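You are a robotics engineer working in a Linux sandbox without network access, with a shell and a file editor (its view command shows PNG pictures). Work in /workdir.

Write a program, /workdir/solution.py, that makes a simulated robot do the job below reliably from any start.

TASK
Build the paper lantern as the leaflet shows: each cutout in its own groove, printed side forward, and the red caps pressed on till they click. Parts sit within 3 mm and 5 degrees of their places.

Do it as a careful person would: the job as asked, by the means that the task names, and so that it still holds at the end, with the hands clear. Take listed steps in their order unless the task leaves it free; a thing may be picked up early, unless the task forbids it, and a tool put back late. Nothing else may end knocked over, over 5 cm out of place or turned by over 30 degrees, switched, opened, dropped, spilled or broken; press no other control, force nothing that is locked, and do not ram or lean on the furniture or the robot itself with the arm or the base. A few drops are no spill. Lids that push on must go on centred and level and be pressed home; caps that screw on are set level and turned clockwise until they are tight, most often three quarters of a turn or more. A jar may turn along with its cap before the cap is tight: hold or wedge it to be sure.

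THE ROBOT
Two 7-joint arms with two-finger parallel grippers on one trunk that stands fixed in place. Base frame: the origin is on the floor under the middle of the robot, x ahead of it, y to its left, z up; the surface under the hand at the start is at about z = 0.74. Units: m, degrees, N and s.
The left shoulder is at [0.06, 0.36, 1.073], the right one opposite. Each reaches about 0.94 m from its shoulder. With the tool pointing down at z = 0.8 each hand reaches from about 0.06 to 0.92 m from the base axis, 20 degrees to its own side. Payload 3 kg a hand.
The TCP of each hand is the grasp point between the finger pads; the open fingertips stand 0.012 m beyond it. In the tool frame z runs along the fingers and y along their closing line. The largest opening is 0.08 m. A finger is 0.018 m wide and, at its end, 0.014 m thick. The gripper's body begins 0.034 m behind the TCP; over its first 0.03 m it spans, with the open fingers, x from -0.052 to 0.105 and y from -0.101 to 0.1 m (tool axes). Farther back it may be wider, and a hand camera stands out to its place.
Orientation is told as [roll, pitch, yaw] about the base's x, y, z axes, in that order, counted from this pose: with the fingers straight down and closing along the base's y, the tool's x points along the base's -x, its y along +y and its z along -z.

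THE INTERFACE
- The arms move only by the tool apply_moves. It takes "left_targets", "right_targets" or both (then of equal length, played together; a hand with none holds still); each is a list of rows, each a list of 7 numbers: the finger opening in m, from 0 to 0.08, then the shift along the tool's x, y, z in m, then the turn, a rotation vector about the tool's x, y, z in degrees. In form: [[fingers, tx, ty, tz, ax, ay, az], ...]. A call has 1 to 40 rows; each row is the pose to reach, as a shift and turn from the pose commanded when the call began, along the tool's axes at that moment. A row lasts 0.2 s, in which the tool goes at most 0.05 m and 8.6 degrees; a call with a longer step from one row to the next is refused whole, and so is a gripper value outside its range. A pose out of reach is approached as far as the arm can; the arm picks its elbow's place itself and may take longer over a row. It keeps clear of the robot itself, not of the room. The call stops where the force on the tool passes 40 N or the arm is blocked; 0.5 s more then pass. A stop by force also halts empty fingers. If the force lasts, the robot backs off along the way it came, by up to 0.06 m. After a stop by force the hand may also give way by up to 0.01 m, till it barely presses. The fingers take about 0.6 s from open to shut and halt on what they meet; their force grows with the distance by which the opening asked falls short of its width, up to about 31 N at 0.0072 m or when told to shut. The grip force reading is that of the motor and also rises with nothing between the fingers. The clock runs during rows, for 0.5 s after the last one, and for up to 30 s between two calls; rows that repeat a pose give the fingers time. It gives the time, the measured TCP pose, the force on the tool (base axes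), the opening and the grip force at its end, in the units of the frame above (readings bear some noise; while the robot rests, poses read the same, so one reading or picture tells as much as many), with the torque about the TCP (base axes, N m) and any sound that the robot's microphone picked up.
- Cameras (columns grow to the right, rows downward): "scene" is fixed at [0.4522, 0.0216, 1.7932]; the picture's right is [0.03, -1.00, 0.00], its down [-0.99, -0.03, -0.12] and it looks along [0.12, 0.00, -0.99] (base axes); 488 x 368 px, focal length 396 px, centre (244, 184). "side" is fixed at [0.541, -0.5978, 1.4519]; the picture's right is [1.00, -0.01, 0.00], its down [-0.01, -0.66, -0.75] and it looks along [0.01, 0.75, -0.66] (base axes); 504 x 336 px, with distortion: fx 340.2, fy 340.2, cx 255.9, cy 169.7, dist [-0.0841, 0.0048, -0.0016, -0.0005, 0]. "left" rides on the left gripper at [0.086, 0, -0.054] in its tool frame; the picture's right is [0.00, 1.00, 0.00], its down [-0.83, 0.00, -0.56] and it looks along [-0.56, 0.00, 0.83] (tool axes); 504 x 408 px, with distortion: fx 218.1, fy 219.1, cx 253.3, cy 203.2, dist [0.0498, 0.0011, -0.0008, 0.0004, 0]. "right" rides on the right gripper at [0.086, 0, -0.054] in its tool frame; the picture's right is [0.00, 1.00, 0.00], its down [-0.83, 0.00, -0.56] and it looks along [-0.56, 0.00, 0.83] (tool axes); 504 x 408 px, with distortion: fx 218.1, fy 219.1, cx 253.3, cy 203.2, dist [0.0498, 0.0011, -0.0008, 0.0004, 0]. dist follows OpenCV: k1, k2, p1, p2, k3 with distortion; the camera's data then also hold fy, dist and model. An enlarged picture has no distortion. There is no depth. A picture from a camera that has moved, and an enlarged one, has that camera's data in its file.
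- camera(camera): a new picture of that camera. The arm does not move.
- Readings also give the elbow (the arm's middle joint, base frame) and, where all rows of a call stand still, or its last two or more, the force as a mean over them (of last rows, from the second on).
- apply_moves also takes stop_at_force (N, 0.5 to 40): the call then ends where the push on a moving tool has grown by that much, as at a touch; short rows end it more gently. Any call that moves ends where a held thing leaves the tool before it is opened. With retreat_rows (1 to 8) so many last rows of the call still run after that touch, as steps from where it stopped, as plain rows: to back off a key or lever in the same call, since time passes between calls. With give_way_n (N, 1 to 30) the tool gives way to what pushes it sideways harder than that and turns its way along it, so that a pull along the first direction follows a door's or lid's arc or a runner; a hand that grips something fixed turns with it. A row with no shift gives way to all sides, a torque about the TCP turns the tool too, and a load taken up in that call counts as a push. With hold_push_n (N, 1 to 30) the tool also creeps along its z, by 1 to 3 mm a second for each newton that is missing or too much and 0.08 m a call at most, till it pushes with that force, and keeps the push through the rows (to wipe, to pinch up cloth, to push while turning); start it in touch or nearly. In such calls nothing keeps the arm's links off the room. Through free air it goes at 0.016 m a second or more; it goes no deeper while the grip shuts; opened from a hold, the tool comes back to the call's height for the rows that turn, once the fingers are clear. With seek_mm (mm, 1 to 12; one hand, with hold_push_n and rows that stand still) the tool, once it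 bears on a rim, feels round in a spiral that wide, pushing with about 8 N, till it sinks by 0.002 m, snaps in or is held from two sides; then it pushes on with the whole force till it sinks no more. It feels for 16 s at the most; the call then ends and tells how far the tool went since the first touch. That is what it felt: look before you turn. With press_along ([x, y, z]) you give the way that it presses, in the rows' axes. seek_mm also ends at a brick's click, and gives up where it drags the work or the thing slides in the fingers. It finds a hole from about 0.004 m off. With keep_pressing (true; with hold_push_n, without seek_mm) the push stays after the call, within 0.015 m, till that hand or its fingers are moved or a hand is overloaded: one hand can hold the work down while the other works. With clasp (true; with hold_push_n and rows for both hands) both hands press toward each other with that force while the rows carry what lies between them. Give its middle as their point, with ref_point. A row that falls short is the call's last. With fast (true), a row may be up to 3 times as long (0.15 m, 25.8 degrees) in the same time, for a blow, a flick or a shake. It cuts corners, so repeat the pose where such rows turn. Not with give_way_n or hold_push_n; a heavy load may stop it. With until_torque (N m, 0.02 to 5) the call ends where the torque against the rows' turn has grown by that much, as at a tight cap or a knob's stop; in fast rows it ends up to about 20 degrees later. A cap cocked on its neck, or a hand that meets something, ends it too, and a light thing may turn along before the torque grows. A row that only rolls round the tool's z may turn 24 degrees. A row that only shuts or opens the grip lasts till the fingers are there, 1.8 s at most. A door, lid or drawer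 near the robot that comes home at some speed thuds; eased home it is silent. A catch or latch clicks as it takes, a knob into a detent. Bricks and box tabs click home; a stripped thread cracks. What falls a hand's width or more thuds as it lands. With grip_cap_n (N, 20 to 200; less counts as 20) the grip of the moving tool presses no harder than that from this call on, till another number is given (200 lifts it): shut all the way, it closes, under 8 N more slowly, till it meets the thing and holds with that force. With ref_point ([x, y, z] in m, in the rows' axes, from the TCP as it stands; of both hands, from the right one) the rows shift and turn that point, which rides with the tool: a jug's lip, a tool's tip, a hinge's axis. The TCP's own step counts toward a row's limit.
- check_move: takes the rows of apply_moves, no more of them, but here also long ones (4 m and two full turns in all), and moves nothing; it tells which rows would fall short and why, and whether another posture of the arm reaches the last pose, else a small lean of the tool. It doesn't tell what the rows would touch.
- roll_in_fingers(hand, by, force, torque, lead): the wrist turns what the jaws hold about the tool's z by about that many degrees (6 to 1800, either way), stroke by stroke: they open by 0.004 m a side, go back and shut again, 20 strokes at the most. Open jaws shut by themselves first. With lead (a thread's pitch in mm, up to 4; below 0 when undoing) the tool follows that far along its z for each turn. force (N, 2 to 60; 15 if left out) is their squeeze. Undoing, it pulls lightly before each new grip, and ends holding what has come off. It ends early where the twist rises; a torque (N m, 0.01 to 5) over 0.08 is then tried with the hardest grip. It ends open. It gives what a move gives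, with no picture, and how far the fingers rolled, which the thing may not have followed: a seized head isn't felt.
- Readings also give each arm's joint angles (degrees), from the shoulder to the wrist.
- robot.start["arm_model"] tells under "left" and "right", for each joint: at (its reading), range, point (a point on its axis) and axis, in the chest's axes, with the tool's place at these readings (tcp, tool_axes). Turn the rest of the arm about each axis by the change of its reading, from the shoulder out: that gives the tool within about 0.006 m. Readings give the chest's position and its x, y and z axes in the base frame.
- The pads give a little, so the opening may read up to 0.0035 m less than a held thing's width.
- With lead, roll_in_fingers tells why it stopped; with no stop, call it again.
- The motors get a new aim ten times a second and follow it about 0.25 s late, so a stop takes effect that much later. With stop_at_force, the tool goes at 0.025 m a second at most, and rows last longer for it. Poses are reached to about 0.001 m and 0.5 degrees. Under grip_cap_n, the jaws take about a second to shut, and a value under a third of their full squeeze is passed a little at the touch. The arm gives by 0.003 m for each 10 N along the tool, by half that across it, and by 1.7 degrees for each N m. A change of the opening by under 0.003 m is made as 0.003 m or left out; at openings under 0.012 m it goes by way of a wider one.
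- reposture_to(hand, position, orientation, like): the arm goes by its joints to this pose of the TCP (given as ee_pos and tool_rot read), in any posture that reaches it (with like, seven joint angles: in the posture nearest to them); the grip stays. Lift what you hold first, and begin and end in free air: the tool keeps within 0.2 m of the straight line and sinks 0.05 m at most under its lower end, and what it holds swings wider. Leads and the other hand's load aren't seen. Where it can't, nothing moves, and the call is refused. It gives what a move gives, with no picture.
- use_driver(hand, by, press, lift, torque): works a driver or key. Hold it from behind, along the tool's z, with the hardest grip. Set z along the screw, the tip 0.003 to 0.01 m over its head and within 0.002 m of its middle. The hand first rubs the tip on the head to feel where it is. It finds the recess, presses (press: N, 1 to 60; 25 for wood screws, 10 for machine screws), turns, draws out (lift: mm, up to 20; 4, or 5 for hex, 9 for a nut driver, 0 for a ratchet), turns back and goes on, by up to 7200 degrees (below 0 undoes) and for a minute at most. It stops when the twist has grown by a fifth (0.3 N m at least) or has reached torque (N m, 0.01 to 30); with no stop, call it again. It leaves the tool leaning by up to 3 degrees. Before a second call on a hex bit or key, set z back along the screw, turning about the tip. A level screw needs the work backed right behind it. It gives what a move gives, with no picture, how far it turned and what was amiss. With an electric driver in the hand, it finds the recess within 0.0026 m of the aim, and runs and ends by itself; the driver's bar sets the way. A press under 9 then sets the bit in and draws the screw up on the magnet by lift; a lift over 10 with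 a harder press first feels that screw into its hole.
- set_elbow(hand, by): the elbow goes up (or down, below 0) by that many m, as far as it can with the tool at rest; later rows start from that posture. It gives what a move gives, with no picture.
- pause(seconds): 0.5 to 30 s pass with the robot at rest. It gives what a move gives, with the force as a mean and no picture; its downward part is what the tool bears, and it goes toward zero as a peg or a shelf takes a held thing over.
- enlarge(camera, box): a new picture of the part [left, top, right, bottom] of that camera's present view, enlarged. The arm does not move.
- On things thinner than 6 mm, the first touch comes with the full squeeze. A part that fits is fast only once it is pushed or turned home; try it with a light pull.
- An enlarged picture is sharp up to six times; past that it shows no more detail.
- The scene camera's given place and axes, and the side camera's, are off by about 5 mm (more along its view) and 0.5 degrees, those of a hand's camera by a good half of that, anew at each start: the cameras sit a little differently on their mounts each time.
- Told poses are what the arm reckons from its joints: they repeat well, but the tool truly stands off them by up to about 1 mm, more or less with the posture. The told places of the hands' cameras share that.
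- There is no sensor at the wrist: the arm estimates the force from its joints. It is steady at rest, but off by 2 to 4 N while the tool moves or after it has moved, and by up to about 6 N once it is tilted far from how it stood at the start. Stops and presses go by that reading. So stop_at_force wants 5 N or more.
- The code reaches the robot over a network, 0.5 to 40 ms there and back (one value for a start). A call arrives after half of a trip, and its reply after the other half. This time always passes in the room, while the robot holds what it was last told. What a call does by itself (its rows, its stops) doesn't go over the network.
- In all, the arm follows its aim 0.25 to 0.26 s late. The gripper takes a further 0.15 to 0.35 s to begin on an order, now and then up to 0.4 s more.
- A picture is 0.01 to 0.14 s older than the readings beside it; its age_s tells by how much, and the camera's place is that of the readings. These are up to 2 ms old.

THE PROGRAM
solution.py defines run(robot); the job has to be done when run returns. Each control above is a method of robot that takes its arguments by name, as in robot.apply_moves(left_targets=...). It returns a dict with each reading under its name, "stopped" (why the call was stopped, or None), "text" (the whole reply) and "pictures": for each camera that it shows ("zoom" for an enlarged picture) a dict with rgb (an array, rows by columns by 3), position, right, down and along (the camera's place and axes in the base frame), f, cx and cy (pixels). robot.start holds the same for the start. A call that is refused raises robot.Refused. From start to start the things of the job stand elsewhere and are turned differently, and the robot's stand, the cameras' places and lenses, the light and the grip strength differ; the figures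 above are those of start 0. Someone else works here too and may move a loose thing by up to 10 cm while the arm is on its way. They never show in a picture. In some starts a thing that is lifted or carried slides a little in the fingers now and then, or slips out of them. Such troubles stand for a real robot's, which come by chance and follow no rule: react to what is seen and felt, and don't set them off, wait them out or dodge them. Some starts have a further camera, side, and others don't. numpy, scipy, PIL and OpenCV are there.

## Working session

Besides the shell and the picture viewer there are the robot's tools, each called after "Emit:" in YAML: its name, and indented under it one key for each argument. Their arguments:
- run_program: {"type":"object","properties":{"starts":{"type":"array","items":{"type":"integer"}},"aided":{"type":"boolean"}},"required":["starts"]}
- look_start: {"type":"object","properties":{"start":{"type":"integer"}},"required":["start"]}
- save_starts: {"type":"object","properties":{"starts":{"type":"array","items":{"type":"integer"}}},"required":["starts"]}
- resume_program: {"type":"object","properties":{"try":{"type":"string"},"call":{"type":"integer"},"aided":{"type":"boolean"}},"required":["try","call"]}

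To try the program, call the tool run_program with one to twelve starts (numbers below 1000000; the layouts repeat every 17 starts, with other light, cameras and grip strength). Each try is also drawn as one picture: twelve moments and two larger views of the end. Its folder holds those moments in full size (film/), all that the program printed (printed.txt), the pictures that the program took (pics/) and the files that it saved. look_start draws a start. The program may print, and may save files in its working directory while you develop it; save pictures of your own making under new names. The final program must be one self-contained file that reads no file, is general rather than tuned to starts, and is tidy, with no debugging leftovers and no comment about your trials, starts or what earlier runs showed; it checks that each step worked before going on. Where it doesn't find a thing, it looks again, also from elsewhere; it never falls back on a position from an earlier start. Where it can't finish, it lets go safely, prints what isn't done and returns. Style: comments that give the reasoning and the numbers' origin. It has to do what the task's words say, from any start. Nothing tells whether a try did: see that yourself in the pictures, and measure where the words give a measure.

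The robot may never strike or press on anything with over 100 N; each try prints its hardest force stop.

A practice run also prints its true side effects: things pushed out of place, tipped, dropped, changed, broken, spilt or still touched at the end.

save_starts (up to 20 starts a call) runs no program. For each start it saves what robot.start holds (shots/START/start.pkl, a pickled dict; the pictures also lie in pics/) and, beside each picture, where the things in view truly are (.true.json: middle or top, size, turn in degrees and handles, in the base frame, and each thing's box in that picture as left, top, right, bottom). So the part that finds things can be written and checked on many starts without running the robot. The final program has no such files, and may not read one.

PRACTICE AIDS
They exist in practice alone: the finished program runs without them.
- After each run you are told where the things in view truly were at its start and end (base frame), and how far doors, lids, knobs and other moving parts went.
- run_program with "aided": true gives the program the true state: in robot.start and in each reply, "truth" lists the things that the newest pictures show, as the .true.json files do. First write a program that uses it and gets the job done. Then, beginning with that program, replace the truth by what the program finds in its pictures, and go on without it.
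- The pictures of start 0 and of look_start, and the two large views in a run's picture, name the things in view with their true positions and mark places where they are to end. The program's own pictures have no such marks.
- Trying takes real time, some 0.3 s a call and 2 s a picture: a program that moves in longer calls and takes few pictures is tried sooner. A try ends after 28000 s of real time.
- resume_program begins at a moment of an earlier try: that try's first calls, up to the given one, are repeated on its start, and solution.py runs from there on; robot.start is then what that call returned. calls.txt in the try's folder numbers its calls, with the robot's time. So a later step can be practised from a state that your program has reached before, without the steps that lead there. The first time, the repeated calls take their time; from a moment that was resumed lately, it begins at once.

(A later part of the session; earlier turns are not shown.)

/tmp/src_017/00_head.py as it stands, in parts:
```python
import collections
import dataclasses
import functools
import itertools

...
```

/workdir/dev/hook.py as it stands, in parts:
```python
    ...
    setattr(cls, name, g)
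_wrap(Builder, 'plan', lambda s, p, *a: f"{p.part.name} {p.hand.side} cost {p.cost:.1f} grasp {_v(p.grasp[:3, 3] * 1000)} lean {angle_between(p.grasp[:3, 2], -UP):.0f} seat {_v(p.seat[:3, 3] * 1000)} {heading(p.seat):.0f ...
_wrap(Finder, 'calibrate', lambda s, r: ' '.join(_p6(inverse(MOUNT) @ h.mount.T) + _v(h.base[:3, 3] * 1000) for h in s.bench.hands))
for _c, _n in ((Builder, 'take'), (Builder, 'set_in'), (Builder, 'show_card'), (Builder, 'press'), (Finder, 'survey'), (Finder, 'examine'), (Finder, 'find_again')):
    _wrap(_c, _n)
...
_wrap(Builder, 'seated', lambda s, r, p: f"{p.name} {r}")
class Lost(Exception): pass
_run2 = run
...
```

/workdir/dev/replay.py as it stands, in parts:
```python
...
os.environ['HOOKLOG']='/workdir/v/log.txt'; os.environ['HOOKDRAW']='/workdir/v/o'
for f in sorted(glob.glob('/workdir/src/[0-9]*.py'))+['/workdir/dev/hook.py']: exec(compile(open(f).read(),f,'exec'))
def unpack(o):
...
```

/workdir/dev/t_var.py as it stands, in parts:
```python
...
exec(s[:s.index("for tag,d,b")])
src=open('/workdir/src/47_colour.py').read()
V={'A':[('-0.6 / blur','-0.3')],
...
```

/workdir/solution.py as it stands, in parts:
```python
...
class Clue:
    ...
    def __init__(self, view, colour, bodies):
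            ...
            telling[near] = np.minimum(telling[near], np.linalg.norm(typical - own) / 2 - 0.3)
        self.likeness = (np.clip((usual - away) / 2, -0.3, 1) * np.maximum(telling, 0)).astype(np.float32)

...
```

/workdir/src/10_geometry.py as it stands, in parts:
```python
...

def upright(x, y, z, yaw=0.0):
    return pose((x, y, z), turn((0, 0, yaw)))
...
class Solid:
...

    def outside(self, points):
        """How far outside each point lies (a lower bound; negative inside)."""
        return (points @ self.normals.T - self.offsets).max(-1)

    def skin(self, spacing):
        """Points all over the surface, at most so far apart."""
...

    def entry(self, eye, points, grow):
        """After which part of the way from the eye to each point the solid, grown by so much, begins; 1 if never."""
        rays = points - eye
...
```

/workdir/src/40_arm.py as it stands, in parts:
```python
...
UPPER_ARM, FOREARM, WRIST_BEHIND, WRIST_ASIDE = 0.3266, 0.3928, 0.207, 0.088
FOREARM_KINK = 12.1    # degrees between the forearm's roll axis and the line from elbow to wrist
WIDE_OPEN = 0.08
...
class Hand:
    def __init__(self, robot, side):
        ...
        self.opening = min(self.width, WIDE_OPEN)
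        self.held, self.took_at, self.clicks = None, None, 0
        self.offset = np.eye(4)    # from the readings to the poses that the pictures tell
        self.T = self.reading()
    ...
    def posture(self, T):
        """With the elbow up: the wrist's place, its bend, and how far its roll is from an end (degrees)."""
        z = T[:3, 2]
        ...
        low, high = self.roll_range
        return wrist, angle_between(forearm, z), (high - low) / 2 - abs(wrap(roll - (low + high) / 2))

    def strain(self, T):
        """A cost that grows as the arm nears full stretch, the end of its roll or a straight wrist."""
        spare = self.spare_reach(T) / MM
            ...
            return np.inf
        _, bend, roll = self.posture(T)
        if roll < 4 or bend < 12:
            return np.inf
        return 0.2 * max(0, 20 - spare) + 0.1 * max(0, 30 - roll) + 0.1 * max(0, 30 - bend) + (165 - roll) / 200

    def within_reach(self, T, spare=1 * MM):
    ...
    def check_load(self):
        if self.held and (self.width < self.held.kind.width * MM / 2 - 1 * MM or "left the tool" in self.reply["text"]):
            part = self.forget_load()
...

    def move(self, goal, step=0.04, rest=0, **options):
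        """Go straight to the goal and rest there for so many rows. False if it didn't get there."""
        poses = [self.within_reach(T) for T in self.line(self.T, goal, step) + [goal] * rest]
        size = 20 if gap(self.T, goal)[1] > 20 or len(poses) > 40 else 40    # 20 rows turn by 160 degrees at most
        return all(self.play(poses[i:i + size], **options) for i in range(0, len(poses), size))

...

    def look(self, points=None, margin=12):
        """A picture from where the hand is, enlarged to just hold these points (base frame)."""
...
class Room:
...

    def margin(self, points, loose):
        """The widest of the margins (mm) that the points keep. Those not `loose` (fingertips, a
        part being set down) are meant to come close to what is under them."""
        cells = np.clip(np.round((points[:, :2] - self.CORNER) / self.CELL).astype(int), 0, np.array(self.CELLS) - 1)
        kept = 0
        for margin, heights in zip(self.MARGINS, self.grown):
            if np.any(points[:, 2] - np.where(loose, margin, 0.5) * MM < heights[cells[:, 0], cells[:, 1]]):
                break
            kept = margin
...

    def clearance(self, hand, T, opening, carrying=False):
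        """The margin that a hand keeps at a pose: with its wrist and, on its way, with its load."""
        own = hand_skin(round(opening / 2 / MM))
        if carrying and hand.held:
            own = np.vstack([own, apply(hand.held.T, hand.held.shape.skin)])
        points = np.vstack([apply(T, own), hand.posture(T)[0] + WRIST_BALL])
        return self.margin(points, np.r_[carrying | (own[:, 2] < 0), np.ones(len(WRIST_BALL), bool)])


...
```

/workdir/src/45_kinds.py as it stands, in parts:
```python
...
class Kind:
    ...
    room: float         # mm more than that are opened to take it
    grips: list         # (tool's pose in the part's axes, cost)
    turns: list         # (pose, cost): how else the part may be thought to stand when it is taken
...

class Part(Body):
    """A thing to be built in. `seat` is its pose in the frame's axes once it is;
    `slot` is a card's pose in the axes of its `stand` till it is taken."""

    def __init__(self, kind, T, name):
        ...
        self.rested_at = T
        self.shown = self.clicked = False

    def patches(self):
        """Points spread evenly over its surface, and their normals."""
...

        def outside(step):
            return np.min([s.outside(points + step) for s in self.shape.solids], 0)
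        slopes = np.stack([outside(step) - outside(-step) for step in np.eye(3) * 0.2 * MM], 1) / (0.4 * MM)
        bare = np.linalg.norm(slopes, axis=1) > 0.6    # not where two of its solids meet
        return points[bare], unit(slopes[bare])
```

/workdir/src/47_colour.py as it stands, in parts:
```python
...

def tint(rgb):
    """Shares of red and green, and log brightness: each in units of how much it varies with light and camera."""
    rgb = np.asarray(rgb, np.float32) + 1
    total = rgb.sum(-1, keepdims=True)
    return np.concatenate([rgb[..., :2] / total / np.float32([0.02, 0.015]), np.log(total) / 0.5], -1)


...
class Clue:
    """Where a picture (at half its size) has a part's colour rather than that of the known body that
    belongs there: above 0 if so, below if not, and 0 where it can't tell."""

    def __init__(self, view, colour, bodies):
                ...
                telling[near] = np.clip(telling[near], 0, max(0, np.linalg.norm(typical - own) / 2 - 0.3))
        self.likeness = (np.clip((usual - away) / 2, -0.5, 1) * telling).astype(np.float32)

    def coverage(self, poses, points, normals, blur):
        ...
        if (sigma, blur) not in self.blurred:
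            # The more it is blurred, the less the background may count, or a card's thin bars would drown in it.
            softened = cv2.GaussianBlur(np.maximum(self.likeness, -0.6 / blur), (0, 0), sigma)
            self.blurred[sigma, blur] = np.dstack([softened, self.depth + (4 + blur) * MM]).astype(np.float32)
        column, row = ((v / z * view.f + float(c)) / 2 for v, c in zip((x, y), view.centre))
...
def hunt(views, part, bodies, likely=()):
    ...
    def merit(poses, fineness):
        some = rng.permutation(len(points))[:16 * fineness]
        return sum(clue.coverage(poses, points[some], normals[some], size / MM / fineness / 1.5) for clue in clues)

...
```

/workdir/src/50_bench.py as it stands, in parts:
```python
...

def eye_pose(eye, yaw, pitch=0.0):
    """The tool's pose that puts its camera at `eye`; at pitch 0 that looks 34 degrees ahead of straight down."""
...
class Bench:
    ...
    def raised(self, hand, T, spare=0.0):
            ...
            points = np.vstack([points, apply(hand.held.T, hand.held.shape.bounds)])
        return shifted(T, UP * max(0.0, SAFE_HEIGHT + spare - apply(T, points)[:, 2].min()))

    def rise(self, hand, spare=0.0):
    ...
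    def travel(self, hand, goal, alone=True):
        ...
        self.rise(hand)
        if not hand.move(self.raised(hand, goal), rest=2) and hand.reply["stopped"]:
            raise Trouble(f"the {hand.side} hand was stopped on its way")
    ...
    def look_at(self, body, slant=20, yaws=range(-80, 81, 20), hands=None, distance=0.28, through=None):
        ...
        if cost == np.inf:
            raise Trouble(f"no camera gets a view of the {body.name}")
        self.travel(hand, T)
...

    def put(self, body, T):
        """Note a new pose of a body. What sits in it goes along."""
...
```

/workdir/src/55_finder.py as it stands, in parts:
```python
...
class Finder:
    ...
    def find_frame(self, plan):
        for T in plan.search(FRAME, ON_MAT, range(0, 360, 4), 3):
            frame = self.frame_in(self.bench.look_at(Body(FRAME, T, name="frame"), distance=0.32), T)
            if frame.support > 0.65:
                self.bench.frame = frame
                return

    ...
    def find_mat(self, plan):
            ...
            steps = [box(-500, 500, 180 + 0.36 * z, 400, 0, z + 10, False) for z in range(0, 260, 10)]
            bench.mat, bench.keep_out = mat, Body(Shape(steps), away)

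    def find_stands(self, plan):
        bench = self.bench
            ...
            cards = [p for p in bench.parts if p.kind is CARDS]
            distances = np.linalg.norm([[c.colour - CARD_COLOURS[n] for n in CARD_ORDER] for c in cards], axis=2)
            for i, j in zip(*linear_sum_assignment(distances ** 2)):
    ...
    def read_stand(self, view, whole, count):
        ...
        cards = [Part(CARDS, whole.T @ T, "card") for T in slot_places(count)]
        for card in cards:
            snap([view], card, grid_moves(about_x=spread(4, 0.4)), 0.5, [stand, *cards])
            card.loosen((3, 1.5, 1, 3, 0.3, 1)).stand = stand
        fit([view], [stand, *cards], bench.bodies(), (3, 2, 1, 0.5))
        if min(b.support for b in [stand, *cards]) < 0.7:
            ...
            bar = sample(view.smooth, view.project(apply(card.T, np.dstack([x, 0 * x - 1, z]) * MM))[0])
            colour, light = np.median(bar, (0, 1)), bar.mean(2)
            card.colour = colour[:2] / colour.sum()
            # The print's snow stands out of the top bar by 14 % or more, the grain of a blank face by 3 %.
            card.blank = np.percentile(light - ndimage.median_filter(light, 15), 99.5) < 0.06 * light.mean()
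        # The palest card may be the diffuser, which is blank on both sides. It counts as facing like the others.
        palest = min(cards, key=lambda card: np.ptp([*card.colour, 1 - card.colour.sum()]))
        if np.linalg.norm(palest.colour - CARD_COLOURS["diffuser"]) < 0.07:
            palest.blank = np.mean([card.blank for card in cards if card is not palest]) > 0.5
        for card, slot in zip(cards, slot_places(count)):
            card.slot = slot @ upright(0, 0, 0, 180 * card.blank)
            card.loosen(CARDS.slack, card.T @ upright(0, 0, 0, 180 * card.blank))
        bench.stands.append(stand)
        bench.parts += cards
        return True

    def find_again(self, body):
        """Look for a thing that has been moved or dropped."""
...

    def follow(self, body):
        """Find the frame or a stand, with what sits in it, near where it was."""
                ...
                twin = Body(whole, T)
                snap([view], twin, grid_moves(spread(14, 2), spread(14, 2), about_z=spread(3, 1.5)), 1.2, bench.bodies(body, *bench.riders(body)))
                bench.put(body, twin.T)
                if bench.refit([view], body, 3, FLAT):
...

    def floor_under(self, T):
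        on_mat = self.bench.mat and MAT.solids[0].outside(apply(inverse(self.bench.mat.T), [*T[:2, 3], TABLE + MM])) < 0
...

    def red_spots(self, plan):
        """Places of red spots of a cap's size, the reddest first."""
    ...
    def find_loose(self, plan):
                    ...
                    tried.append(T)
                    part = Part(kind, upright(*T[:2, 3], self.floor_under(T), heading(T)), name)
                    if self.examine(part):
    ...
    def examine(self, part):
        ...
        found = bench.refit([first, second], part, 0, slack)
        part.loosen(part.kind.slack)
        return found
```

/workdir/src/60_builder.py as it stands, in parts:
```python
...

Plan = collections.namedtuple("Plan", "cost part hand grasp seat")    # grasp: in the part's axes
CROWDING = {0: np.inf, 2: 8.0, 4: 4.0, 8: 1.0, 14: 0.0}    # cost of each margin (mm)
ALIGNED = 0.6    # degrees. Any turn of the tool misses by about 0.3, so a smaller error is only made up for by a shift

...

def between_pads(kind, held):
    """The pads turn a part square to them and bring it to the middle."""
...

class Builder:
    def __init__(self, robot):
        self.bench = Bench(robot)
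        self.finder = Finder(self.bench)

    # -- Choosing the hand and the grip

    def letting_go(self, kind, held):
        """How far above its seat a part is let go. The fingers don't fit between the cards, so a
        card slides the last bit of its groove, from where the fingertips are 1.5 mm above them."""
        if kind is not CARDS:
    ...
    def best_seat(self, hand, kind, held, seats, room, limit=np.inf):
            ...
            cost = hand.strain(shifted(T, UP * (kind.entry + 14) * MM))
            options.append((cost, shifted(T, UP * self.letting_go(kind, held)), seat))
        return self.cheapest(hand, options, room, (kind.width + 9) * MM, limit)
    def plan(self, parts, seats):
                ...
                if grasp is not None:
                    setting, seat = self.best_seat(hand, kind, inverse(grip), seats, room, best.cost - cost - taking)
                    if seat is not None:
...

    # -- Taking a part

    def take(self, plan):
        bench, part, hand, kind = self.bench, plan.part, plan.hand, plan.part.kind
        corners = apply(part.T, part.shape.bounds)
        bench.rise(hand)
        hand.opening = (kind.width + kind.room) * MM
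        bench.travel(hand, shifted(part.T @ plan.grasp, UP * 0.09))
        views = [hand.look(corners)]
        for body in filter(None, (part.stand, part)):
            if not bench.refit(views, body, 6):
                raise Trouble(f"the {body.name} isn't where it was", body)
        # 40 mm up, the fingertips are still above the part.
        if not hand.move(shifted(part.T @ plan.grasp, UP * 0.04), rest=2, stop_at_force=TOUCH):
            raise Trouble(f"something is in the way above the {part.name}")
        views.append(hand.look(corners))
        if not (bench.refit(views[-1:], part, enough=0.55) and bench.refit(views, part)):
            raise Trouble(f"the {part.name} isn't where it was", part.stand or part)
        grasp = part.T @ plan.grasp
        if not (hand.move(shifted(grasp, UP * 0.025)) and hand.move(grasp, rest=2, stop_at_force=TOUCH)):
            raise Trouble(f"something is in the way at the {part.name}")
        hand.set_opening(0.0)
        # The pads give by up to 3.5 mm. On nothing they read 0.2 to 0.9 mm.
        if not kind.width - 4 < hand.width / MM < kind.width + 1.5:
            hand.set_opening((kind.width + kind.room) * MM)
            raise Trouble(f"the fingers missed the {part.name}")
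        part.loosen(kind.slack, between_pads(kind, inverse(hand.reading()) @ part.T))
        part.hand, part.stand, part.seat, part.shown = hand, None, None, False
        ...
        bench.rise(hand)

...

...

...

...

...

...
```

```bash
cd /workdir; python - <<'E'
exec(open('dev/sub.py').read())
sub('47_colour.py','''            # The more it is blurred, the less the background may count, or a card's thin bars would drown in it.
            softened = cv2.GaussianBlur(np.maximum(self.likeness, -0.6 / blur), (0, 0), sigma)
''','''            softened = cv2.GaussianBlur(self.likeness, (0, 0), sigma)
''','np.clip((usual - away) / 2, -0.5, 1)','np.clip((usual - away) / 2, -0.3, 1)','fineness / 1.5','fineness / 2',
'''    belongs there: above 0 if so, below if not, and 0 where it can't tell."""''',
'''    belongs there: 1 if so, 0 where it can't tell, else only -0.3, so that thin bars survive blurring."""''')

# ---- the arm
sub('40_arm.py',
'''FOREARM_KINK = 12.1 ''','''FOLDED = 0.212    # from shoulder to wrist with the elbow at the end of its range
FOREARM_KINK = 12.1 ''',
'''        """With the elbow up: the wrist's place, its bend, and how far its roll is from an end (degrees)."""''',
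'''        """With the elbow up: the wrist's place, its bend, how far that is turned away from downward,
        and how far its roll is from an end (degrees)."""''',
'''        return wrist, angle_between(forearm, z), (high - low) / 2 - abs(wrap(roll - (low + high) / 2))''',
'''        swivel = angle_between(np.cross(forearm, z), np.cross(UP, line))
        return wrist, angle_between(forearm, z), swivel, (high - low) / 2 - abs(wrap(roll - (low + high) / 2))''',
'''        """A cost that grows as the arm nears full stretch, the end of its roll or a straight wrist."""''',
'''        """A cost that grows as the arm nears full stretch, the end of a joint or a straight wrist."""''',
'''        _, bend, roll = self.posture(T)
        if roll < 4 or bend < 12:
            return np.inf
        return 0.2 * max(0, 20 - spare) + 0.1 * max(0, 30 - roll) + 0.1 * max(0, 30 - bend) + (165 - roll) / 200
''','''        wrist, bend, swivel, roll = self.posture(T)
        if roll < 4 or not 12 < bend < 165 or swivel > 125 or np.linalg.norm(wrist - self.shoulder) < FOLDED + 0.03:
            return np.inf
        near_ends = max(0, 30 - roll) + max(0, 30 - bend) + max(0, swivel - 90)
        return 0.2 * max(0, 20 - spare) + 0.1 * near_ends + (165 - roll) / 200
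''',
'''        self.held, self.took_at, self.clicks = None, None, 0
''','''        self.held, self.held_width, self.clicks = None, 0.0, 0
''',
'''self.width < self.held.kind.width * MM / 2 - 1 * MM or''','''self.width < self.held_width / 2 - 1 * MM or''',
'''    def move(self, goal, step=0.04, rest=0, **options):
        """Go straight to the goal and rest there for so many rows. False if it didn't get there."""
        poses = [self.within_reach(T) for T in self.line(self.T, goal, step) + [goal] * rest]
        size = 20 if gap(self.T, goal)[1] > 20 or len(poses) > 40 else 40    # 20 rows turn by 160 degrees at most
''','''    def move(self, *goals, step=0.04, rest=0, **options):
        """Go straight from goal to goal and rest at the last for so many rows. False if it didn't get there."""
        way = [T for A, B in zip((self.T, *goals), goals) for T in self.line(A, B, step)]
        poses = [self.within_reach(T) for T in way + way[-1:] * rest]
        # 20 rows turn by 160 degrees at most.
        size = 20 if max(gap(self.T, T)[1] for T in goals) > 20 or len(poses) > 40 else 40
''',
'''    def look(self, points=None, margin=12):''','''    def bodies(self):
        """The hand as the other one has to see it."""
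        return [Body(gripper_shape(round(self.width / 2 / MM)), self.reading()), Body(HAND_REST, self.reading())]

    def look(self, points=None, margin=12):''',
'''    def margin(self, points, loose):''','''    def heights(self, points, grown=0):
        cells = np.clip(np.round((points[:, :2] - self.CORNER) / self.CELL).astype(int), 0, np.array(self.CELLS) - 1)
        return self.grown[grown][cells[:, 0], cells[:, 1]]

    def margin(self, points, loose):''',
'''        cells = np.clip(np.round((points[:, :2] - self.CORNER) / self.CELL).astype(int), 0, np.array(self.CELLS) - 1)
        kept = 0
        for margin, heights in zip(self.MARGINS, self.grown):
            if np.any(points[:, 2] - np.where(loose, margin, 0.5) * MM < heights[cells[:, 0], cells[:, 1]]):
''','''        kept = 0
        for i, margin in enumerate(self.MARGINS):
            if np.any(points[:, 2] - np.where(loose, margin, 0.5) * MM < self.heights(points, i)):
''',
'''    def clearance(self, hand, T, opening, carrying=False):
        """The margin that a hand keeps at a pose: with its wrist and, on its way, with its load."""
        own = hand_skin(round(opening / 2 / MM))
        if carrying and hand.held:
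            own = np.vstack([own, apply(hand.held.T, hand.held.shape.skin)])
        points = np.vstack([apply(T, own), hand.posture(T)[0] + WRIST_BALL])
        return self.margin(points, np.r_[carrying | (own[:, 2] < 0), np.ones(len(WRIST_BALL), bool)])
''','''    def clearance(self, hand, T, opening):
        """The margin that a hand, with its wrist, keeps at a pose."""
        own = hand_skin(round(opening / 2 / MM))
        points = np.vstack([apply(T, own), hand.posture(T)[0] + WRIST_BALL])
        return self.margin(points, np.r_[own[:, 2] < 0, np.ones(len(WRIST_BALL), bool)])
''',
'''Those not `loose` (fingertips, a
        part being set down) are meant to come close to what is under them."""''','''Those not `loose` (fingertips)
        are meant to come close to what is under them."""''')
sub('10_geometry.py','''def upright(x''','''def backed(T, distance):
    """The tool's pose drawn back along its fingers."""
    return T @ pose((0, 0, -distance))


def upright(x''',
'''    def entry(self, eye, points, grow):
        return functools''','''    def outside(self, points):
        return np.min([s.outside(points) for s in self.solids], 0)

    def entry(self, eye, points, grow):
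        return functools''')

# ---- kinds
sub('45_kinds.py','''
        def outside(step):
            return np.min([s.outside(points + step) for s in self.shape.solids], 0)
        slopes = np.stack([outside(step) - outside(-step) for step in np.eye(3) * 0.2 * MM], 1) / (0.4 * MM)
''','''        steps = np.eye(3) * 0.2 * MM
        slopes = np.stack([self.shape.outside(points + d) - self.shape.outside(points - d) for d in steps], 1) / (0.4 * MM)
''',
'''class Part(Body):
    """A thing to be built in. `seat` is its pose in the frame's axes once it is;
    `slot` is a card's pose in the axes of its `stand` till it is taken."""
''','''def odd_card_grips(name):
    """For a card that lies anyhow: by its faces anywhere round its rim, or across a bar with one finger
    in its window. A bar is taken with the fingertips flush with its far face, as it may lie on something."""
    rim = [((x, 0, z), (0, 0, inward)) for x in spread(60, 20) for z, inward in ((0, 1), (CARD_HEIGHT, -1))]
    rim += [((s * CARD_HALF, 0, z), (-s, 0, 0)) for z in np.arange(15, 91, 12.5) for s in (-1, 1)]
    grips = []
    for (edge, inward), s in itertools.product(np.array(rim), (-1, 1)):
        normal = np.array([0, s, 0])
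        toward = pose(edge * MM, np.column_stack([np.cross(normal, inward), normal, inward]))
        for lean in spread(45, 15):
            grips.append((toward @ pose((0, 0, (15 - tip_depth(lean)) * MM), turn((0, lean, 0))), 0.03 * abs(lean), 2.06))
        depths = [in_window(name, *(edge + d * inward)[::2]) for d in range(40)]
        bar = next((d for d in range(26) if depths[d] >= 0), None)
        if bar and depths[bar + 13] > 11:    # the finger, opened by 6, fits into the window
            for closing, lean in itertools.product((inward, -inward), spread(45, 15)):
                onto = pose((edge + bar / 2 * inward) * MM, np.column_stack([np.cross(closing, normal), closing, normal]))
                grips.append((onto @ pose((0, 0, -tip_depth(lean) * MM), turn((0, lean, 0))), 2 + 0.2 * abs(lean), bar))
    return [(G, cost, width) for G, cost, width in grips
            if HAND_REST.outside(apply(inverse(G), CARD.skin)).min() > 5 * MM
            and gripper_shape(0).solids[0].outside(apply(inverse(G), CARD.skin)).min() > 3 * MM]


def odd_round_grips(kind):
    """Across a tealight or cap from any side. To stand it up again, the hand can lean by 50 degrees with
    the camera up or by 25 with it down; what lean is left over costs."""
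    return [(tool_at(0, 10, spin, lean) @ pose((x * MM, 0, -back * MM)),
             0.02 * abs(lean) + 0.2 * max(0, lean - 50, -lean - 25) + 0.3 * abs(x) + 0.2 * back, kind.width)
            for spin in range(0, 360, 10) for lean in range(-105, 121, 15) for x in (-6, 0, 6) for back in (0, 4, 8)]


class Part(Body):
    """A thing to be built in. `seat` is its pose in the frame's axes once it is; `slot` is a card's pose
    in the axes of its `stand` till it is taken; `rested_at` is where it was taken from."""
''','''        self.shown = self.clicked = False

''','''        self.shown = self.clicked = self.odd_grip = False

    def odd_grips(self):
        """(Tool's pose, cost, width in mm) of grips that won't do for setting it in, but for getting hold of it."""
        if self.kind is ROOFS:
            return [(G @ turn_about_z, cost, ROOFS.width) for G, cost in ROOFS.grips for turn_about_z, _ in spins(180)]
        return odd_card_grips(self.name) if self.kind is CARDS else odd_round_grips(self.kind)

''','(G @ turn_about_z, cost, ROOFS.width) for G, cost in ROOFS.grips for turn_about_z, _ in spins(180)','(spin @ G, cost, ROOFS.width) for G, cost in ROOFS.grips for spin, _ in ROOFS.turns')

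# ---- bench
sub('50_bench.py',
'''        return shifted(T, UP * max(0.0, SAFE_HEIGHT + spare - apply(T, points)[:, 2].min()))
''','''        height = max([SAFE_HEIGHT] + [apply(p.T, p.shape.bounds)[:, 2].max() + 15 * MM for p in self.parts if not p.hand])
        return shifted(T, UP * max(0.0, height + spare - apply(T, points)[:, 2].min()))
''',
'''        if not hand.move(self.raised(hand, goal), rest=2) and hand.reply["stopped"]:''',
'''        way = [self.raised(hand, T) for T in hand.line(hand.T, self.raised(hand, goal))]
        if not hand.move(*way, rest=2) and hand.reply["stopped"]:''',
'''    def put(self, body, T):''','''    def look_around(self, part, place, distance):
        """Pictures from three sides of the place (a Body) where a part may lie."""
        views = []
        for yaws in ((-30, -10, 10, 30), (-110, -90, -70, -50), (50, 70, 90, 110)):
            with contextlib.suppress(OutOfView):
                views.append(self.look_at(place, 28, yaws, distance=distance, through=part))
        return views

    def floor_under(self, T):
        on_mat = self.mat and MAT.outside(apply(inverse(self.mat.T), [*T[:2, 3], TABLE + MM])) < 0
        return ON_MAT if on_mat else TABLE

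    def put(self, body, T):''',
'''raise Trouble(f"no camera gets''','''raise OutOfView(f"no camera gets''',
'''def eye_pose(''','''class OutOfView(Trouble):
    pass


def eye_pose(''')
sub('00_head.py','import collections\n','import collections\nimport contextlib\n')

# ---- finder
between('55_finder.py','    def floor_under(self, T):','    def red_spots','')
between('55_finder.py','    def find_again(self, body):','    def follow(self','''    def search(self, part, likely):
        """Find a part that was dropped or moved, however it lies: near its last place, else anywhere.
        Till then it keeps its last pose, so that the hands stay as high as it can stand."""
        bench, others = self.bench, self.bench.bodies(part)
        spot = pose((*apply(part.T, part.shape.bounds).mean(0)[:2], ON_MAT))
        nearby = bench.look_around(part, Body(Shape([box(-120, 120, -120, 120, 0, 80)]), spot, name=part.name), 0.38)
        for views in itertools.chain([nearby] * bool(nearby), self.overviews()):
            for T in hunt(views, part, others, likely)[:1 if views is nearby else 2]:
                twin = Body(part.shape, T, name=part.name)
                if not 0.2 < T[0, 3] < 0.95 or not TABLE - 0.01 < apply(T, part.shape.bounds).mean(0)[2] < TABLE + 0.25:
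                    continue
                close = bench.look_around(part, twin, 0.3)
                if close and self.pin_down(close, part, twin, others, likely):
                    # Nothing lies in the table or the mat, whatever the pictures make of it.
                    points = apply(twin.T, part.shape.skin)
                    sunk = np.median(np.sort(points[:, 2] - bench.room(*bench.bodies(bench.mat)).heights(points))[:9])
                    part.loosen(part.kind.slack, shifted(twin.T, UP * np.clip(-sunk, 0, 2 * MM))).stand = None
                    return
        raise Trouble(f"the {part.name} can't be found")

    def pin_down(self, views, part, twin, others, likely=()):
        """Bring the twin to the part's pose in close views: by its colour, then by its edges. False if it isn't there."""
        twin.loosen((4, 4, 4, 4, 4, 4), hunt(views, part, others, [twin.T, *likely])[0])
        fit(views, [twin], [b for b in others if b.shape is not CARD], (4, 2, 1, 0.6))
        return twin.support > 0.55 and twin.seen >= 40

''')
sub('55_finder.py','self.floor_under(T)','bench.floor_under(T)',
'''            frame = self.frame_in(self.bench.look_at(Body(FRAME, T, name="frame"), distance=0.32), T)
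            if frame.support > 0.65:
                self.bench.frame = frame
''','''            view = self.bench.look_at(Body(FRAME, T, name="frame"), distance=0.32)
            frame = self.frame_in(view, T)
            if frame.support > 0.65:
                self.bench.frame, frame.colour = frame, colour_in(view, frame)
''',
'''            bench.mat, bench.keep_out = mat, Body(Shape(steps), away)
''','''            bench.mat, bench.keep_out = mat, Body(Shape(steps), away)
            bench.keep_out.colour = (170, 162, 150)    # white paper, as the hands' cameras show it
''',
'''[[c.colour - CARD_COLOURS[n] for n in CARD_ORDER] for c in cards]''','''[[shares(c.colour) - CARD_COLOURS[n] for n in CARD_ORDER] for c in cards]''',
'''            colour, light = np.median(bar, (0, 1)), bar.mean(2)
            card.colour = colour[:2] / colour.sum()
''','''            card.colour, light = np.median(bar, (0, 1)), bar.mean(2)
''',
'''        palest = min(cards, key=lambda card: np.ptp([*card.colour, 1 - card.colour.sum()]))
        if np.linalg.norm(palest.colour - CARD_COLOURS["diffuser"]) < 0.07:
            palest.blank = np.mean([card.blank for card in cards if card is not palest]) > 0.5
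''','''        for card in cards:
            if np.linalg.norm(shares(card.colour) - CARD_COLOURS["diffuser"]) < 0.07:
                card.blank = np.mean([other.blank for other in cards if other is not card]) > 0.5
''',
'''        # The palest card may be the diffuser, which is blank on both sides. It counts as facing like the others.''',
'''        # The diffuser is blank on both sides. It counts as facing like the others.''',
'''        bench.stands.append(stand)
''','''        stand.colour = colour_in(view, stand)
        bench.stands.append(stand)
''',
'''        part.loosen(part.kind.slack)
        return found''','''        part.loosen(part.kind.slack).colour = colour_in(first, part)
        return found''',
'''                snap([view], twin, grid_moves(spread(14, 2), spread(14, 2), about_z=spread(3, 1.5)), 1.2, bench.bodies(body, *bench.riders(body)))
''','''                moves = grid_moves(spread(14, 2), spread(14, 2), about_z=spread(3, 1.5))
                snap([view], twin, moves, 1.2, bench.bodies(body, *bench.riders(body)))
''')
sub('47_colour.py','''def tint(rgb):
    """Shares of red and green, and log brightness: each in units of how much it varies with light and camera."""
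    rgb = np.asarray(rgb, np.float32) + 1
    total = rgb.sum(-1, keepdims=True)
    return np.concatenate([rgb[..., :2] / total / np.float32([0.02, 0.015]), np.log(total) / 0.5], -1)
''','''def shares(rgb):
    """The shares of red and green in a colour."""
    return rgb[..., :2] / rgb.sum(-1, keepdims=True)


def tint(rgb):
    """Those shares and the log of the brightness, each in units of how much it varies with light and camera."""
    rgb = np.asarray(rgb, np.float32) + 1
    return np.concatenate([shares(rgb) / np.float32([0.02, 0.015]), np.log(rgb.sum(-1, keepdims=True)) / 0.5], -1)
''')
E
cp src/60_builder.py /tmp/60_old.py
cat > src/58_planner.py <<'E'

# ----------------------------------------------------------------------------------------------
# Choosing the hand and the grip
# ----------------------------------------------------------------------------------------------

# grasp: the tool's pose in the part's axes; width: mm between the pads; odd: the part has to be taken anew.
Plan = collections.namedtuple("Plan", "part hand grasp width odd")
CROWDING = {0: np.inf, 2: 8.0, 4: 4.0, 8: 1.0, 14: 0.0}    # cost of each margin (mm)
APPROACH = (0, 0.02, 0.04)    # the hand comes along its fingers; 40 mm back, they are clear of the part
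MEETING = np.array([0.45, 0.0, 1.1])    # where the hands meet: midway between the arms, well above all


def opening_for(part, width):
    """How far the fingers open (m) to take a part where it is so wide (mm). A card's window leaves less room."""
    return (width + (part.kind.room if width == part.kind.width else 12)) * MM


def letting_go(kind, held):
    """How far above its seat a part is let go. The fingers don't fit between the cards, so a
    card slides the last bit of its groove, from where the fingertips are 1.5 mm above them."""
    if kind is not CARDS:
        return 0.0
    tips = apply(inverse(held), np.array([[-9, 0, FINGERTIP], [9, 0, FINGERTIP]]) * MM)
    return (CARD_HEIGHT + 1.5) * MM - tips[:, 2].min()


def cheapest(hand, options, room, backs=(0,), limit=np.inf):
    """Of (cost, tool's pose, opening, choice), the best (cost, choice) with strain and crowding added."""
    best = (limit, None)
    for cost, T, opening, choice in sorted(options, key=lambda option: option[0]):
        if cost >= best[0]:
            break
        cost += hand.strain(T)
        if cost < best[0]:
            cost += max(CROWDING[room.clearance(hand, backed(T, back), opening)] for back in backs)
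        if cost < best[0]:
            best = (cost, choice)
    return best if best[1] is not None else (np.inf, None)


class Planner:
    def __init__(self, bench):
        self.bench = bench

    def best_seat(self, hand, kind, held, seats, room, limit=np.inf):
        options = []
        for seat in seats:
            T = self.bench.frame.T @ seat @ inverse(held)
            cost = hand.strain(shifted(T, UP * (kind.entry + 14) * MM))
            options.append((cost, shifted(T, UP * letting_go(kind, held)), (kind.width + 9) * MM, seat))
        return cheapest(hand, options, room, limit=limit)

    def plan(self, parts, seats):
        """The easiest way to take one of these parts: such that it can go straight to one of these seats, else at all."""
        plan = self.direct(parts, seats) or self.odd(parts, seats)
        if not plan:
            raise Trouble(f"neither hand can get hold of the {parts[0].name}")
        return plan

    def direct(self, parts, seats):
        least, best = np.inf, None
        for part in parts:
            kind, room, opening = part.kind, self.bench.room(part), opening_for(part, part.kind.width)
            for (grip, cost), hand in itertools.product(sorted(kind.grips, key=lambda g: g[1]), self.bench.hands):
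                cost += gap(hand.T, part.T)[0]
                options = [(c, part.T @ turned @ grip, opening, turned @ grip) for turned, c in kind.turns]
                taking, grasp = cheapest(hand, options, room, APPROACH, least - cost)
                if grasp is not None:
                    setting, seat = self.best_seat(hand, kind, inverse(grip), seats, room, least - cost - taking)
                    if seat is not None:
                        least, best = cost + taking + setting, Plan(part, hand, grasp, kind.width, False)
        return best

    def odd(self, parts, seats):
        options = []
        for part, hand in itertools.product(parts, self.bench.hands):
            room = self.bench.room(part)
            # The fingers point down or level, and steeply if they can.
            grips = [(cost + 3 * (1 + (part.T @ G)[2, 2]), part.T @ G, opening_for(part, width), Plan(part, hand, G, width, True))
                     for G, cost, width in part.odd_grips() if (part.T @ G)[2, 2] < 0.1]
            while (found := cheapest(hand, grips, room, APPROACH))[1]:
                if part.kind is not CARDS or self.meeting(hand, inverse(found[1].grasp), seats):
                    options.append(found)
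                    break
                grips = [grip for grip in grips if grip[3] is not found[1]]
        return min(options, key=lambda option: option[0])[1] if options else None

    def meeting(self, giver, held, seats):
        """How the other hand can take a card out of this one such that it can set it in:
        the giver's pose and the other's grip, or None."""
        taker, room, least, best = self.bench.other(giver), self.bench.room(), np.inf, None
        for grip, cost in sorted(CARDS.grips, key=lambda g: g[1]):
            beside = held @ grip    # the taker in the giver's axes
            if cost > least or not 50 < angle_between(beside[:3, 2], UP) < 170:
                continue
            skin = apply(beside, hand_skin(11)[::4])
            apart = min(gripper_shape(16).outside(skin).min(), HAND_REST.outside(skin).min()) / MM
            if apart < 12:
                continue
            cost += 0.2 * max(0, 30 - apart) + self.best_seat(taker, CARDS, inverse(grip), seats, room)[0]
            # The two tools make a V, each coming from its own side. It may lean toward the robot and be turned.
            middle, across = unit(UP + beside[:3, 2]), unit(UP - beside[:3, 2])
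            axes = np.column_stack([middle, across, np.cross(middle, across)])
            for lean, spin in itertools.product((0, 30, 60), (0, -30, 30)):
                R = turn((0, 90 - lean, 0)) @ turn((spin + 90 + 90 * giver.sign, 0, 0)) @ axes.T
                T = pose(MEETING - R @ beside[:3, 3] / 2, R)
                total = cost + (lean + abs(spin)) / 60 + giver.strain(T) + taker.strain(T @ beside)
                if total < least and total + max(taker.strain(V) for V in card_viewpoints(T, held, grip)) < np.inf:
                    least, best = total, (T, grip)
        return best

    def standing_place(self, hand):
        """The tool's pose that sets its part down on a free spot, as nearly upright as the hand can."""
        bench, part, room = self.bench, hand.held, self.bench.room()
        radius = np.linalg.norm(part.shape.bounds[0, :2]) + 0.04    # room for open fingers all round
        disc = np.array([(x, y, 0) for x in spread(1, 0.1) for y in spread(1, 0.1) if np.hypot(x, y) <= 1]) * radius
        # On the mat or just in front of it: other people's things stand further out.
        mat = apply(bench.mat.T, MAT.bounds)
        spots = [np.array([x, y, 0]) for x in np.arange(mat[:, 0].min() - 0.1, 0.72, 0.02)
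                 for y in np.arange(mat[:, 1].min() + 0.04, mat[:, 1].max() - 0.04, 0.02)]
        spots = [p + UP * room.heights(p[None]) for p in spots if np.ptp(room.heights(p + disc)) == 0]
        spots = sorted((p for p in spots if p[2] < ON_MAT + MM), key=lambda p: np.linalg.norm(p - (0.52, 0.2 * hand.sign, 0)))
        options = []
        for tilt, yaw in itertools.product(spread(60, 10), range(0, 360, 20)):
            R = turn((0, 0, yaw)) @ turn(tilt * part.T[1, :3]) @ inverse(part.T)[:3, :3]    # tilted about the closing line
            points = apply(pose(rotation=R) @ part.T, part.shape.skin)
            options += [(0.3 * abs(tilt) + i / 5, T := pose(spot - (*points.mean(0)[:2], points[:, 2].min()), R),
                         opening_for(part, part.kind.width), T) for i, spot in enumerate(spots[:30:3])]
        return cheapest(hand, options, room, APPROACH)[1]

    def way_out(self, hand):
        """The direction in which to draw a card that lay anyhow: it may be wedged, or hooked on a pin."""
        room, normal = self.bench.room(), (hand.T @ hand.held.T)[:3, 1]
        points = apply(hand.T, np.vstack([apply(hand.held.T, hand.held.patches()[0]), hand_skin(1)[::8]]))
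        ways = [UP, unit(UP - 0.95 * normal * normal[2]), unit(UP + normal * np.sign(normal[2]))]
        return min(ways, key=lambda way: sum(np.sum((p := points + d * way)[:, 2] < room.heights(p) - 2 * MM)
                                             for d in np.arange(0.005, 0.06, 0.005)))


def card_viewpoints(T, held, grip):
    """From where the taker looks at a card in the giver's hand (at T): aslant from the side away from it, then edge-on."""
    grasp = T @ held @ grip
    away = np.sign(grasp[:3, 1] @ T[:3, 2]) or 1
    return [backed(grasp @ pose(rotation=turn((35 * away, 0, 0))), 0.17), backed(grasp, 0.1)]
E
python - <<'E'
exec(open('/workdir/dev/sub.py').read())
f='60_builder.py'
between(f,'Plan = collections','ALIGNED =','')
between(f,'    # -- Choosing the hand and the grip','    # -- Watching the part','''    # -- Taking a part

    def take(self, plan):
        bench, part, hand = self.bench, plan.part, plan.hand
        corners = apply(part.T, part.shape.bounds)
        astray = part.kind is CARDS and not part.stand    # edge-on it would tell less than the search has
        bench.rise(hand)
        hand.opening = opening_for(part, plan.width)
        bench.travel(hand, shifted(backed(part.T @ plan.grasp, APPROACH[-1]), UP * 0.05))
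        views = [] if astray else [hand.look(corners)]
        for body in filter(None, (part.stand, part)):
            if views and not bench.refit(views, body, 6):
                raise Trouble(f"the {body.name} isn't where it was", body)
        if not hand.move(backed(part.T @ plan.grasp, APPROACH[-1]), rest=2, stop_at_force=TOUCH):
            raise Trouble(f"something is in the way above the {part.name}", part)
        if views:
            views.append(hand.look(corners))
            if not (bench.refit(views[-1:], part, enough=0.55) and bench.refit(views, part)):
                raise Trouble(f"the {part.name} isn't where it was", part.stand or part)
        self.close_on(plan)
        part.rested_at = hand.T @ part.T
        if astray:
            hand.move(shifted(hand.T, 0.06 * self.planner.way_out(hand)), step=0.005, give_way_n=TOUCH)
        bench.rise(hand)

    def close_on(self, plan):
        """Go the last bit along the fingers and shut them on the part."""
        part, hand, grasp = plan.part, plan.hand, plan.part.T @ plan.grasp
        arrived = hand.move(backed(grasp, 0.025))
        if plan.width != part.kind.width:
            # Across a bar: till it lies on the middle of the pads, or the fingertips touch what it lies on.
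            # They mustn't bear on that while they shut, for they would jam.
            if not hand.move(backed(grasp, -7 * MM), step=0.002, stop_at_force=5):
                hand.move(backed(hand.T, 0.4 * MM), rest=1)
            arrived = (inverse(grasp) @ hand.T)[2, 3] > -3 * MM
        else:
            arrived = arrived and hand.move(grasp, rest=2, stop_at_force=TOUCH)
        if arrived:
            hand.set_opening(0.0)
        # The pads give by up to 3.5 mm. On nothing they read 0.2 to 0.9 mm.
        if not arrived or not plan.width - 4 < hand.width / MM < plan.width + 2.5:
            hand.set_opening(opening_for(part, plan.width))
            hand.move(backed(grasp, APPROACH[-1]), step=0.01)
            raise Trouble(f"the fingers {'missed' if arrived else 'met something at'} the {part.name}", part)
        held = inverse(hand.reading()) @ part.T
        part.loosen(part.kind.slack, between_pads(part, held) if plan.width == part.kind.width else held)
        part.hand, part.stand, part.seat, part.shown, part.odd_grip = hand, None, None, False, plan.odd
        hand.held, hand.held_width = part, hand.width

    # -- Taking it anew, if it can't be set in as it is held

    def stand_up(self, hand):
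        """Set the held part down on a free spot."""
        part, T = hand.held, self.planner.standing_place(hand)
        if T is None:
            raise Trouble(f"there is no free spot for the {part.name}")
        self.bench.travel(hand, T)
        hand.move(shifted(T, UP * 0.02))
        hand.move(shifted(T, UP * -3 * MM), step=0.005, stop_at_force=TOUCH)
        hand.forget_load()
        hand.set_opening(opening_for(part, part.kind.width))
        hand.move(backed(hand.T, APPROACH[-1]), step=0.01)
        return part

    def hand_over(self, giver, seats):
        """Pass a card to the other hand, which takes it by its top bar."""
        bench, card, taker = self.bench, giver.held, self.bench.other(giver)
        for _ in range(3):
            meeting = self.planner.meeting(giver, card.T, seats)
            if not meeting:
                raise Trouble(f"the {taker.side} hand can't take the {card.name} over")
            T, grip = meeting
            bench.travel(giver, T)
            expected = giver.T @ card.T
            corners, views = apply(expected, 1.4 * CARD.bounds - 0.4 * CARD.bounds.mean(0)), []
            taker.opening = WIDE_OPEN
            for viewpoint in card_viewpoints(giver.T, card.T, grip):
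                bench.travel(taker, viewpoint, alone=False)
                views.append(taker.look(corners))
            views.append(giver.look(corners))
            views[-1].blockers = []
            twin = Body(CARD, expected, name=card.name)
            card.T = expected
            seen = self.finder.pin_down(views, card, twin, giver.bodies() + bench.bodies())
            card.T = inverse(giver.reading()) @ (twin.T if seen else expected)
            distance, angle = gap(twin.T @ grip, expected @ grip)
            if seen and distance < 0.025 and angle < 15:
                break
            self.step_back(taker)
        else:
            raise Trouble(f"the {card.name} can't be made out in the fingers")
        taker.opening = opening_for(card, CARDS.width)
        held, card.T = card.T, twin.T
        try:
            taker.move(backed(twin.T @ grip, APPROACH[-1]), rest=2)
            self.close_on(Plan(card, taker, grip, CARDS.width, False))
        except Trouble as trouble:
            card.T = held
            self.step_back(taker)
            raise Trouble(str(trouble))
        giver.held = None
        giver.set_opening(giver.held_width + 12 * MM)
        self.step_back(giver)
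        return taker

    def step_back(self, hand):
        """Out from the meeting of the hands, and so far to the side that it can swing freely."""
        clear = backed(hand.T, 0.07)
        hand.move(clear, shifted(clear, (0, 0.12 * hand.sign, 0)), step=0.02)
        self.bench.park(hand)

''')
between(f,'def between_pads','class Builder','''def between_pads(part, held):
    """The pads turn a part square to them and bring it to the middle."""
    axis = held[:3, 1] if part.kind is CARDS else held[:3, 2]
    squared = (0, np.sign(axis[1]), 0) if part.kind is CARDS else axis * (1, 0, 1)
    held = pose(rotation=swing(axis, unit(squared))) @ held
    return shifted(held, (0, -held[1, 3], 0))


''')
sub(f,'        self.finder = Finder(self.bench)\n','        self.finder, self.planner = Finder(self.bench), Planner(self.bench)\n',
'between_pads(CARDS, inv','between_pads(card, inv','self.letting_go','letting_go','self.best_seat','self.planner.best_seat',
'''        holder = [Body(gripper_shape(1), twin.T), Body(HAND_REST, twin.T)]
''','''        holder = hand.bodies()
''',
'''                    raise Trouble(f"the {hand.side} hand can't bring the {part.name} to its place")''',
'''                    part.odd_grip = True
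                    raise Trouble(f"the {hand.side} hand can't bring the {part.name} to its place")''')
between(f,'    def install(self','    def build(self)','''    def find_again(self, body, seats):
        """Look for a thing that was dropped or moved. A part may even have fallen into its place."""
        if not isinstance(body, Part):
            return self.finder.follow(body)
        frame, body.seat = self.bench.frame, None
        self.finder.search(body, [body.rested_at, *(frame.T @ seat for seat in seats[::9])])
        for seat in seats:
            off = inverse(frame.T @ seat) @ body.T
            if np.hypot(*off[:2, 3]) < 3 * MM and off[2, 3] < body.kind.entry / 2 * MM and np.linalg.norm(rotvec(off)) < 7:
                body.seat = seat

    def bring(self, name, seats, aside):
        """Go on with whatever it takes next to get a part of this name into one of the seats."""
        bench = self.bench
        hand = next((h for h in bench.hands if h.held), None)
        if not hand:
            plan = self.planner.plan([p for p in bench.parts if p.name == name and p.seat is None], seats)
            self.take(plan)
            hand = plan.hand
        if hand.held.odd_grip and hand.held.kind is CARDS:
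            hand = self.hand_over(hand, seats)
        elif hand.held.odd_grip:
            raise Trouble(f"the {name} had to be set down to be taken anew", self.stand_up(hand))
        return self.set_in(hand, seats, aside)

    def install(self, name, seats):
        """Bring one part of this name to one of those seats that are free. After a trouble, go on from what is left."""
        taken = [p.seat for p in self.bench.parts if p.name == name and p.seat is not None]
        seats = [s for s in seats if all(gap(s, other)[0] > 0.01 for other in taken)]
        part = lost = None
        # A card has 0.9 mm to spare at each end. If it keeps catching, later attempts aim beside the middle.
        for aside in (0, 0, 0, 0, 0.7, -0.7, 0, 1.4, -1.4, 0):
            try:
                if lost:
                    self.find_again(lost, seats)
                    part, lost = lost if isinstance(lost, Part) else part, None
                if not part or part.seat is None:
                    part = self.bring(name, seats, aside)
                return self.confirm(part)
            except Trouble as trouble:
                print(f"A setback: {trouble}.")
                lost = trouble.lost or lost
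        raise Trouble(f"the {name} couldn't be built in")

''')
sub(f,'''                part.seat = None
                raise Trouble(f"the {part.name} doesn't sit''','''                raise Trouble(f"the {part.name} doesn't sit''',
'''            self.bench.travel(hand, hand.took_at)
            hand.move(hand.took_at, step=0.01, stop_at_force=TOUCH)
            hand.set_opening((hand.forget_load().kind.width + 9) * MM)
''','''            back = hand.held.rested_at @ inverse(hand.held.T)
            self.bench.travel(hand, back)
            hand.move(back, step=0.01, stop_at_force=TOUCH)
            hand.forget_load()
            hand.set_opening(hand.held_width + 12 * MM)
''')
E
python - <<'E'
s=open('/workdir/dev/hook.py').read()
a=s.index("_wrap(Builder, 'plan'"); b=s.index("_wrap(Finder, 'calibrate'")
s=s[:a]+'''_wrap(Planner, 'plan', lambda s, p, *a: f"{p.part.name} {p.hand.side} grasp {_v(p.grasp[:3, 3] * 1000)} lean {angle_between(p.grasp[:3, 2], -UP):.0f} width {p.width} odd {p.odd} tool tilt {angle_between((p.part.T @ p.grasp)[:3, 2], -UP):.0f}")
_wrap(Planner, 'way_out', lambda s, r, *a: _v(r, 2))
_wrap(Planner, 'standing_place', lambda s, r, h: r is not None and f"{_p6(r)} tool tilt {angle_between(r[:3, 2], -UP):.0f} part tilt {angle_between((r @ h.held.T)[:3, 2], UP):.0f}")
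_hunt = hunt
def hunt(views, part, *a):
    t = _tm.process_time(); r = _hunt(views, part, *a)
    _log('  hunt', [v.number for v in views], part.name, *[_v(apply(T, part.shape.bounds).mean(0) * 1000, 0) + '%.0f' % angle_between(T[:3, 2], UP) for T in r], 'cpu %.1f' % (_tm.process_time() - t))
    return r
'''+s[b:]
s=s.replace("(Finder, 'find_again')","(Builder, 'find_again'), (Builder, 'hand_over'), (Builder, 'stand_up'), (Builder, 'close_on')")
s=s[:s.index("class Lost")]
open('/workdir/dev/hook.py','w').write(s)
E
python dev/build.py dev/hook.py; python dev/replay.py 017_start43; grep -c . v/log.txt; grep "plan\|Error\|TROUBLE" v/log.txt; grep "plan" runs/017_start43/log.txt
```

```text
2156 lines
The lantern is built.
488
 64 106.9 plan tealight left grasp [0.0 0.0 21.6] lean 8 width 36.9 odd False tool tilt 8 cpu 2.7
 85 142.9 plan tealight left grasp [0.0 0.0 21.6] lean 8 width 36.9 odd False tool tilt 8 cpu 1.7
108 182.8 plan diffuser left grasp [-15.0 -2.1 101.0] lean 1 width 2.06 odd False tool tilt 2 cpu 1.2
129 211.0 plan star left grasp [-15.0 -2.1 101.0] lean 1 width 2.06 odd False tool tilt 1 cpu 0.2
150 239.3 plan mountain left grasp [-15.0 0.0 101.0] lean 0 width 2.06 odd False tool tilt 0 cpu 0.1
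171 269.3 plan forest left grasp [-15.0 0.0 101.0] lean 0 width 2.06 odd False tool tilt 0 cpu 0.0
192 299.4 plan village right grasp [15.0 -0.0 101.0] lean 0 width 2.06 odd False tool tilt 0 cpu 0.1
214 332.1 plan fir left grasp [-15.0 0.0 101.0] lean 0 width 2.06 odd False tool tilt 0 cpu 0.0
236 363.9 plan gate right grasp [15.0 -0.0 101.0] lean 0 width 2.06 odd False tool tilt 0 cpu 0.1
258 396.3 plan roof left grasp [0.0 0.0 22.1] lean 8 width 26 odd False tool tilt 4 cpu 0.1
280 428.3 plan cap right grasp [0.0 0.0 14.5] lean 0 width 18 odd False tool tilt 0 cpu 0.5
306 461.9 plan cap left grasp [0.0 0.0 14.5] lean 0 width 18 odd False tool tilt 1 cpu 0.3
 64 106.9 plan tealight left cost 2.8 grasp [0.0 0.0 21.6] lean 8 seat [-42.0 88.0 14.0] 10 cpu 1.0
 85 142.9 plan tealight left cost 3.8 grasp [0.0 0.0 21.6] lean 8 seat [42.0 88.0 14.0] 90 cpu 0.6
108 182.8 plan diffuser left cost 6.0 grasp [-15.0 -2.1 101.0] lean 1 seat [0.0 45.0 14.0] 0 cpu 0.3
129 211.0 plan star left cost 3.0 grasp [-15.0 -2.1 101.0] lean 1 seat [0.0 30.0 14.0] 0 cpu 0.1
150 239.3 plan mountain left cost 1.9 grasp [-15.0 0.0 101.0] lean 0 seat [0.0 15.0 14.0] 0 cpu 0.1
171 269.3 plan forest left cost 1.2 grasp [-15.0 0.0 101.0] lean 0 seat [0.0 0.0 14.0] 0 cpu 0.0
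192 299.4 plan village right cost 2.5 grasp [15.0 -0.0 101.0] lean 0 seat [0.0 -15.0 14.0] 0 cpu 0.1
214 332.1 plan fir left cost 1.3 grasp [-15.0 0.0 101.0] lean 0 seat [0.0 -30.0 14.0] 0 cpu 0.0
236 363.9 plan gate right cost 1.5 grasp [15.0 -0.0 101.0] lean 0 seat [0.0 -45.0 14.0] 0 cpu 0.0
258 396.3 plan roof left cost 3.8 grasp [0.0 0.0 22.1] lean 8 seat [0.0 0.0 118.9] 180 cpu 0.1
280 428.3 plan cap right cost 1.6 grasp [0.0 0.0 14.5] lean 0 seat [83.0 0.0 125.9] 100 cpu 0.2
306 461.9 plan cap left cost 1.9 grasp [0.0 0.0 14.5] lean 0 seat [-83.0 0.0 125.9] -50 cpu 0.1
```

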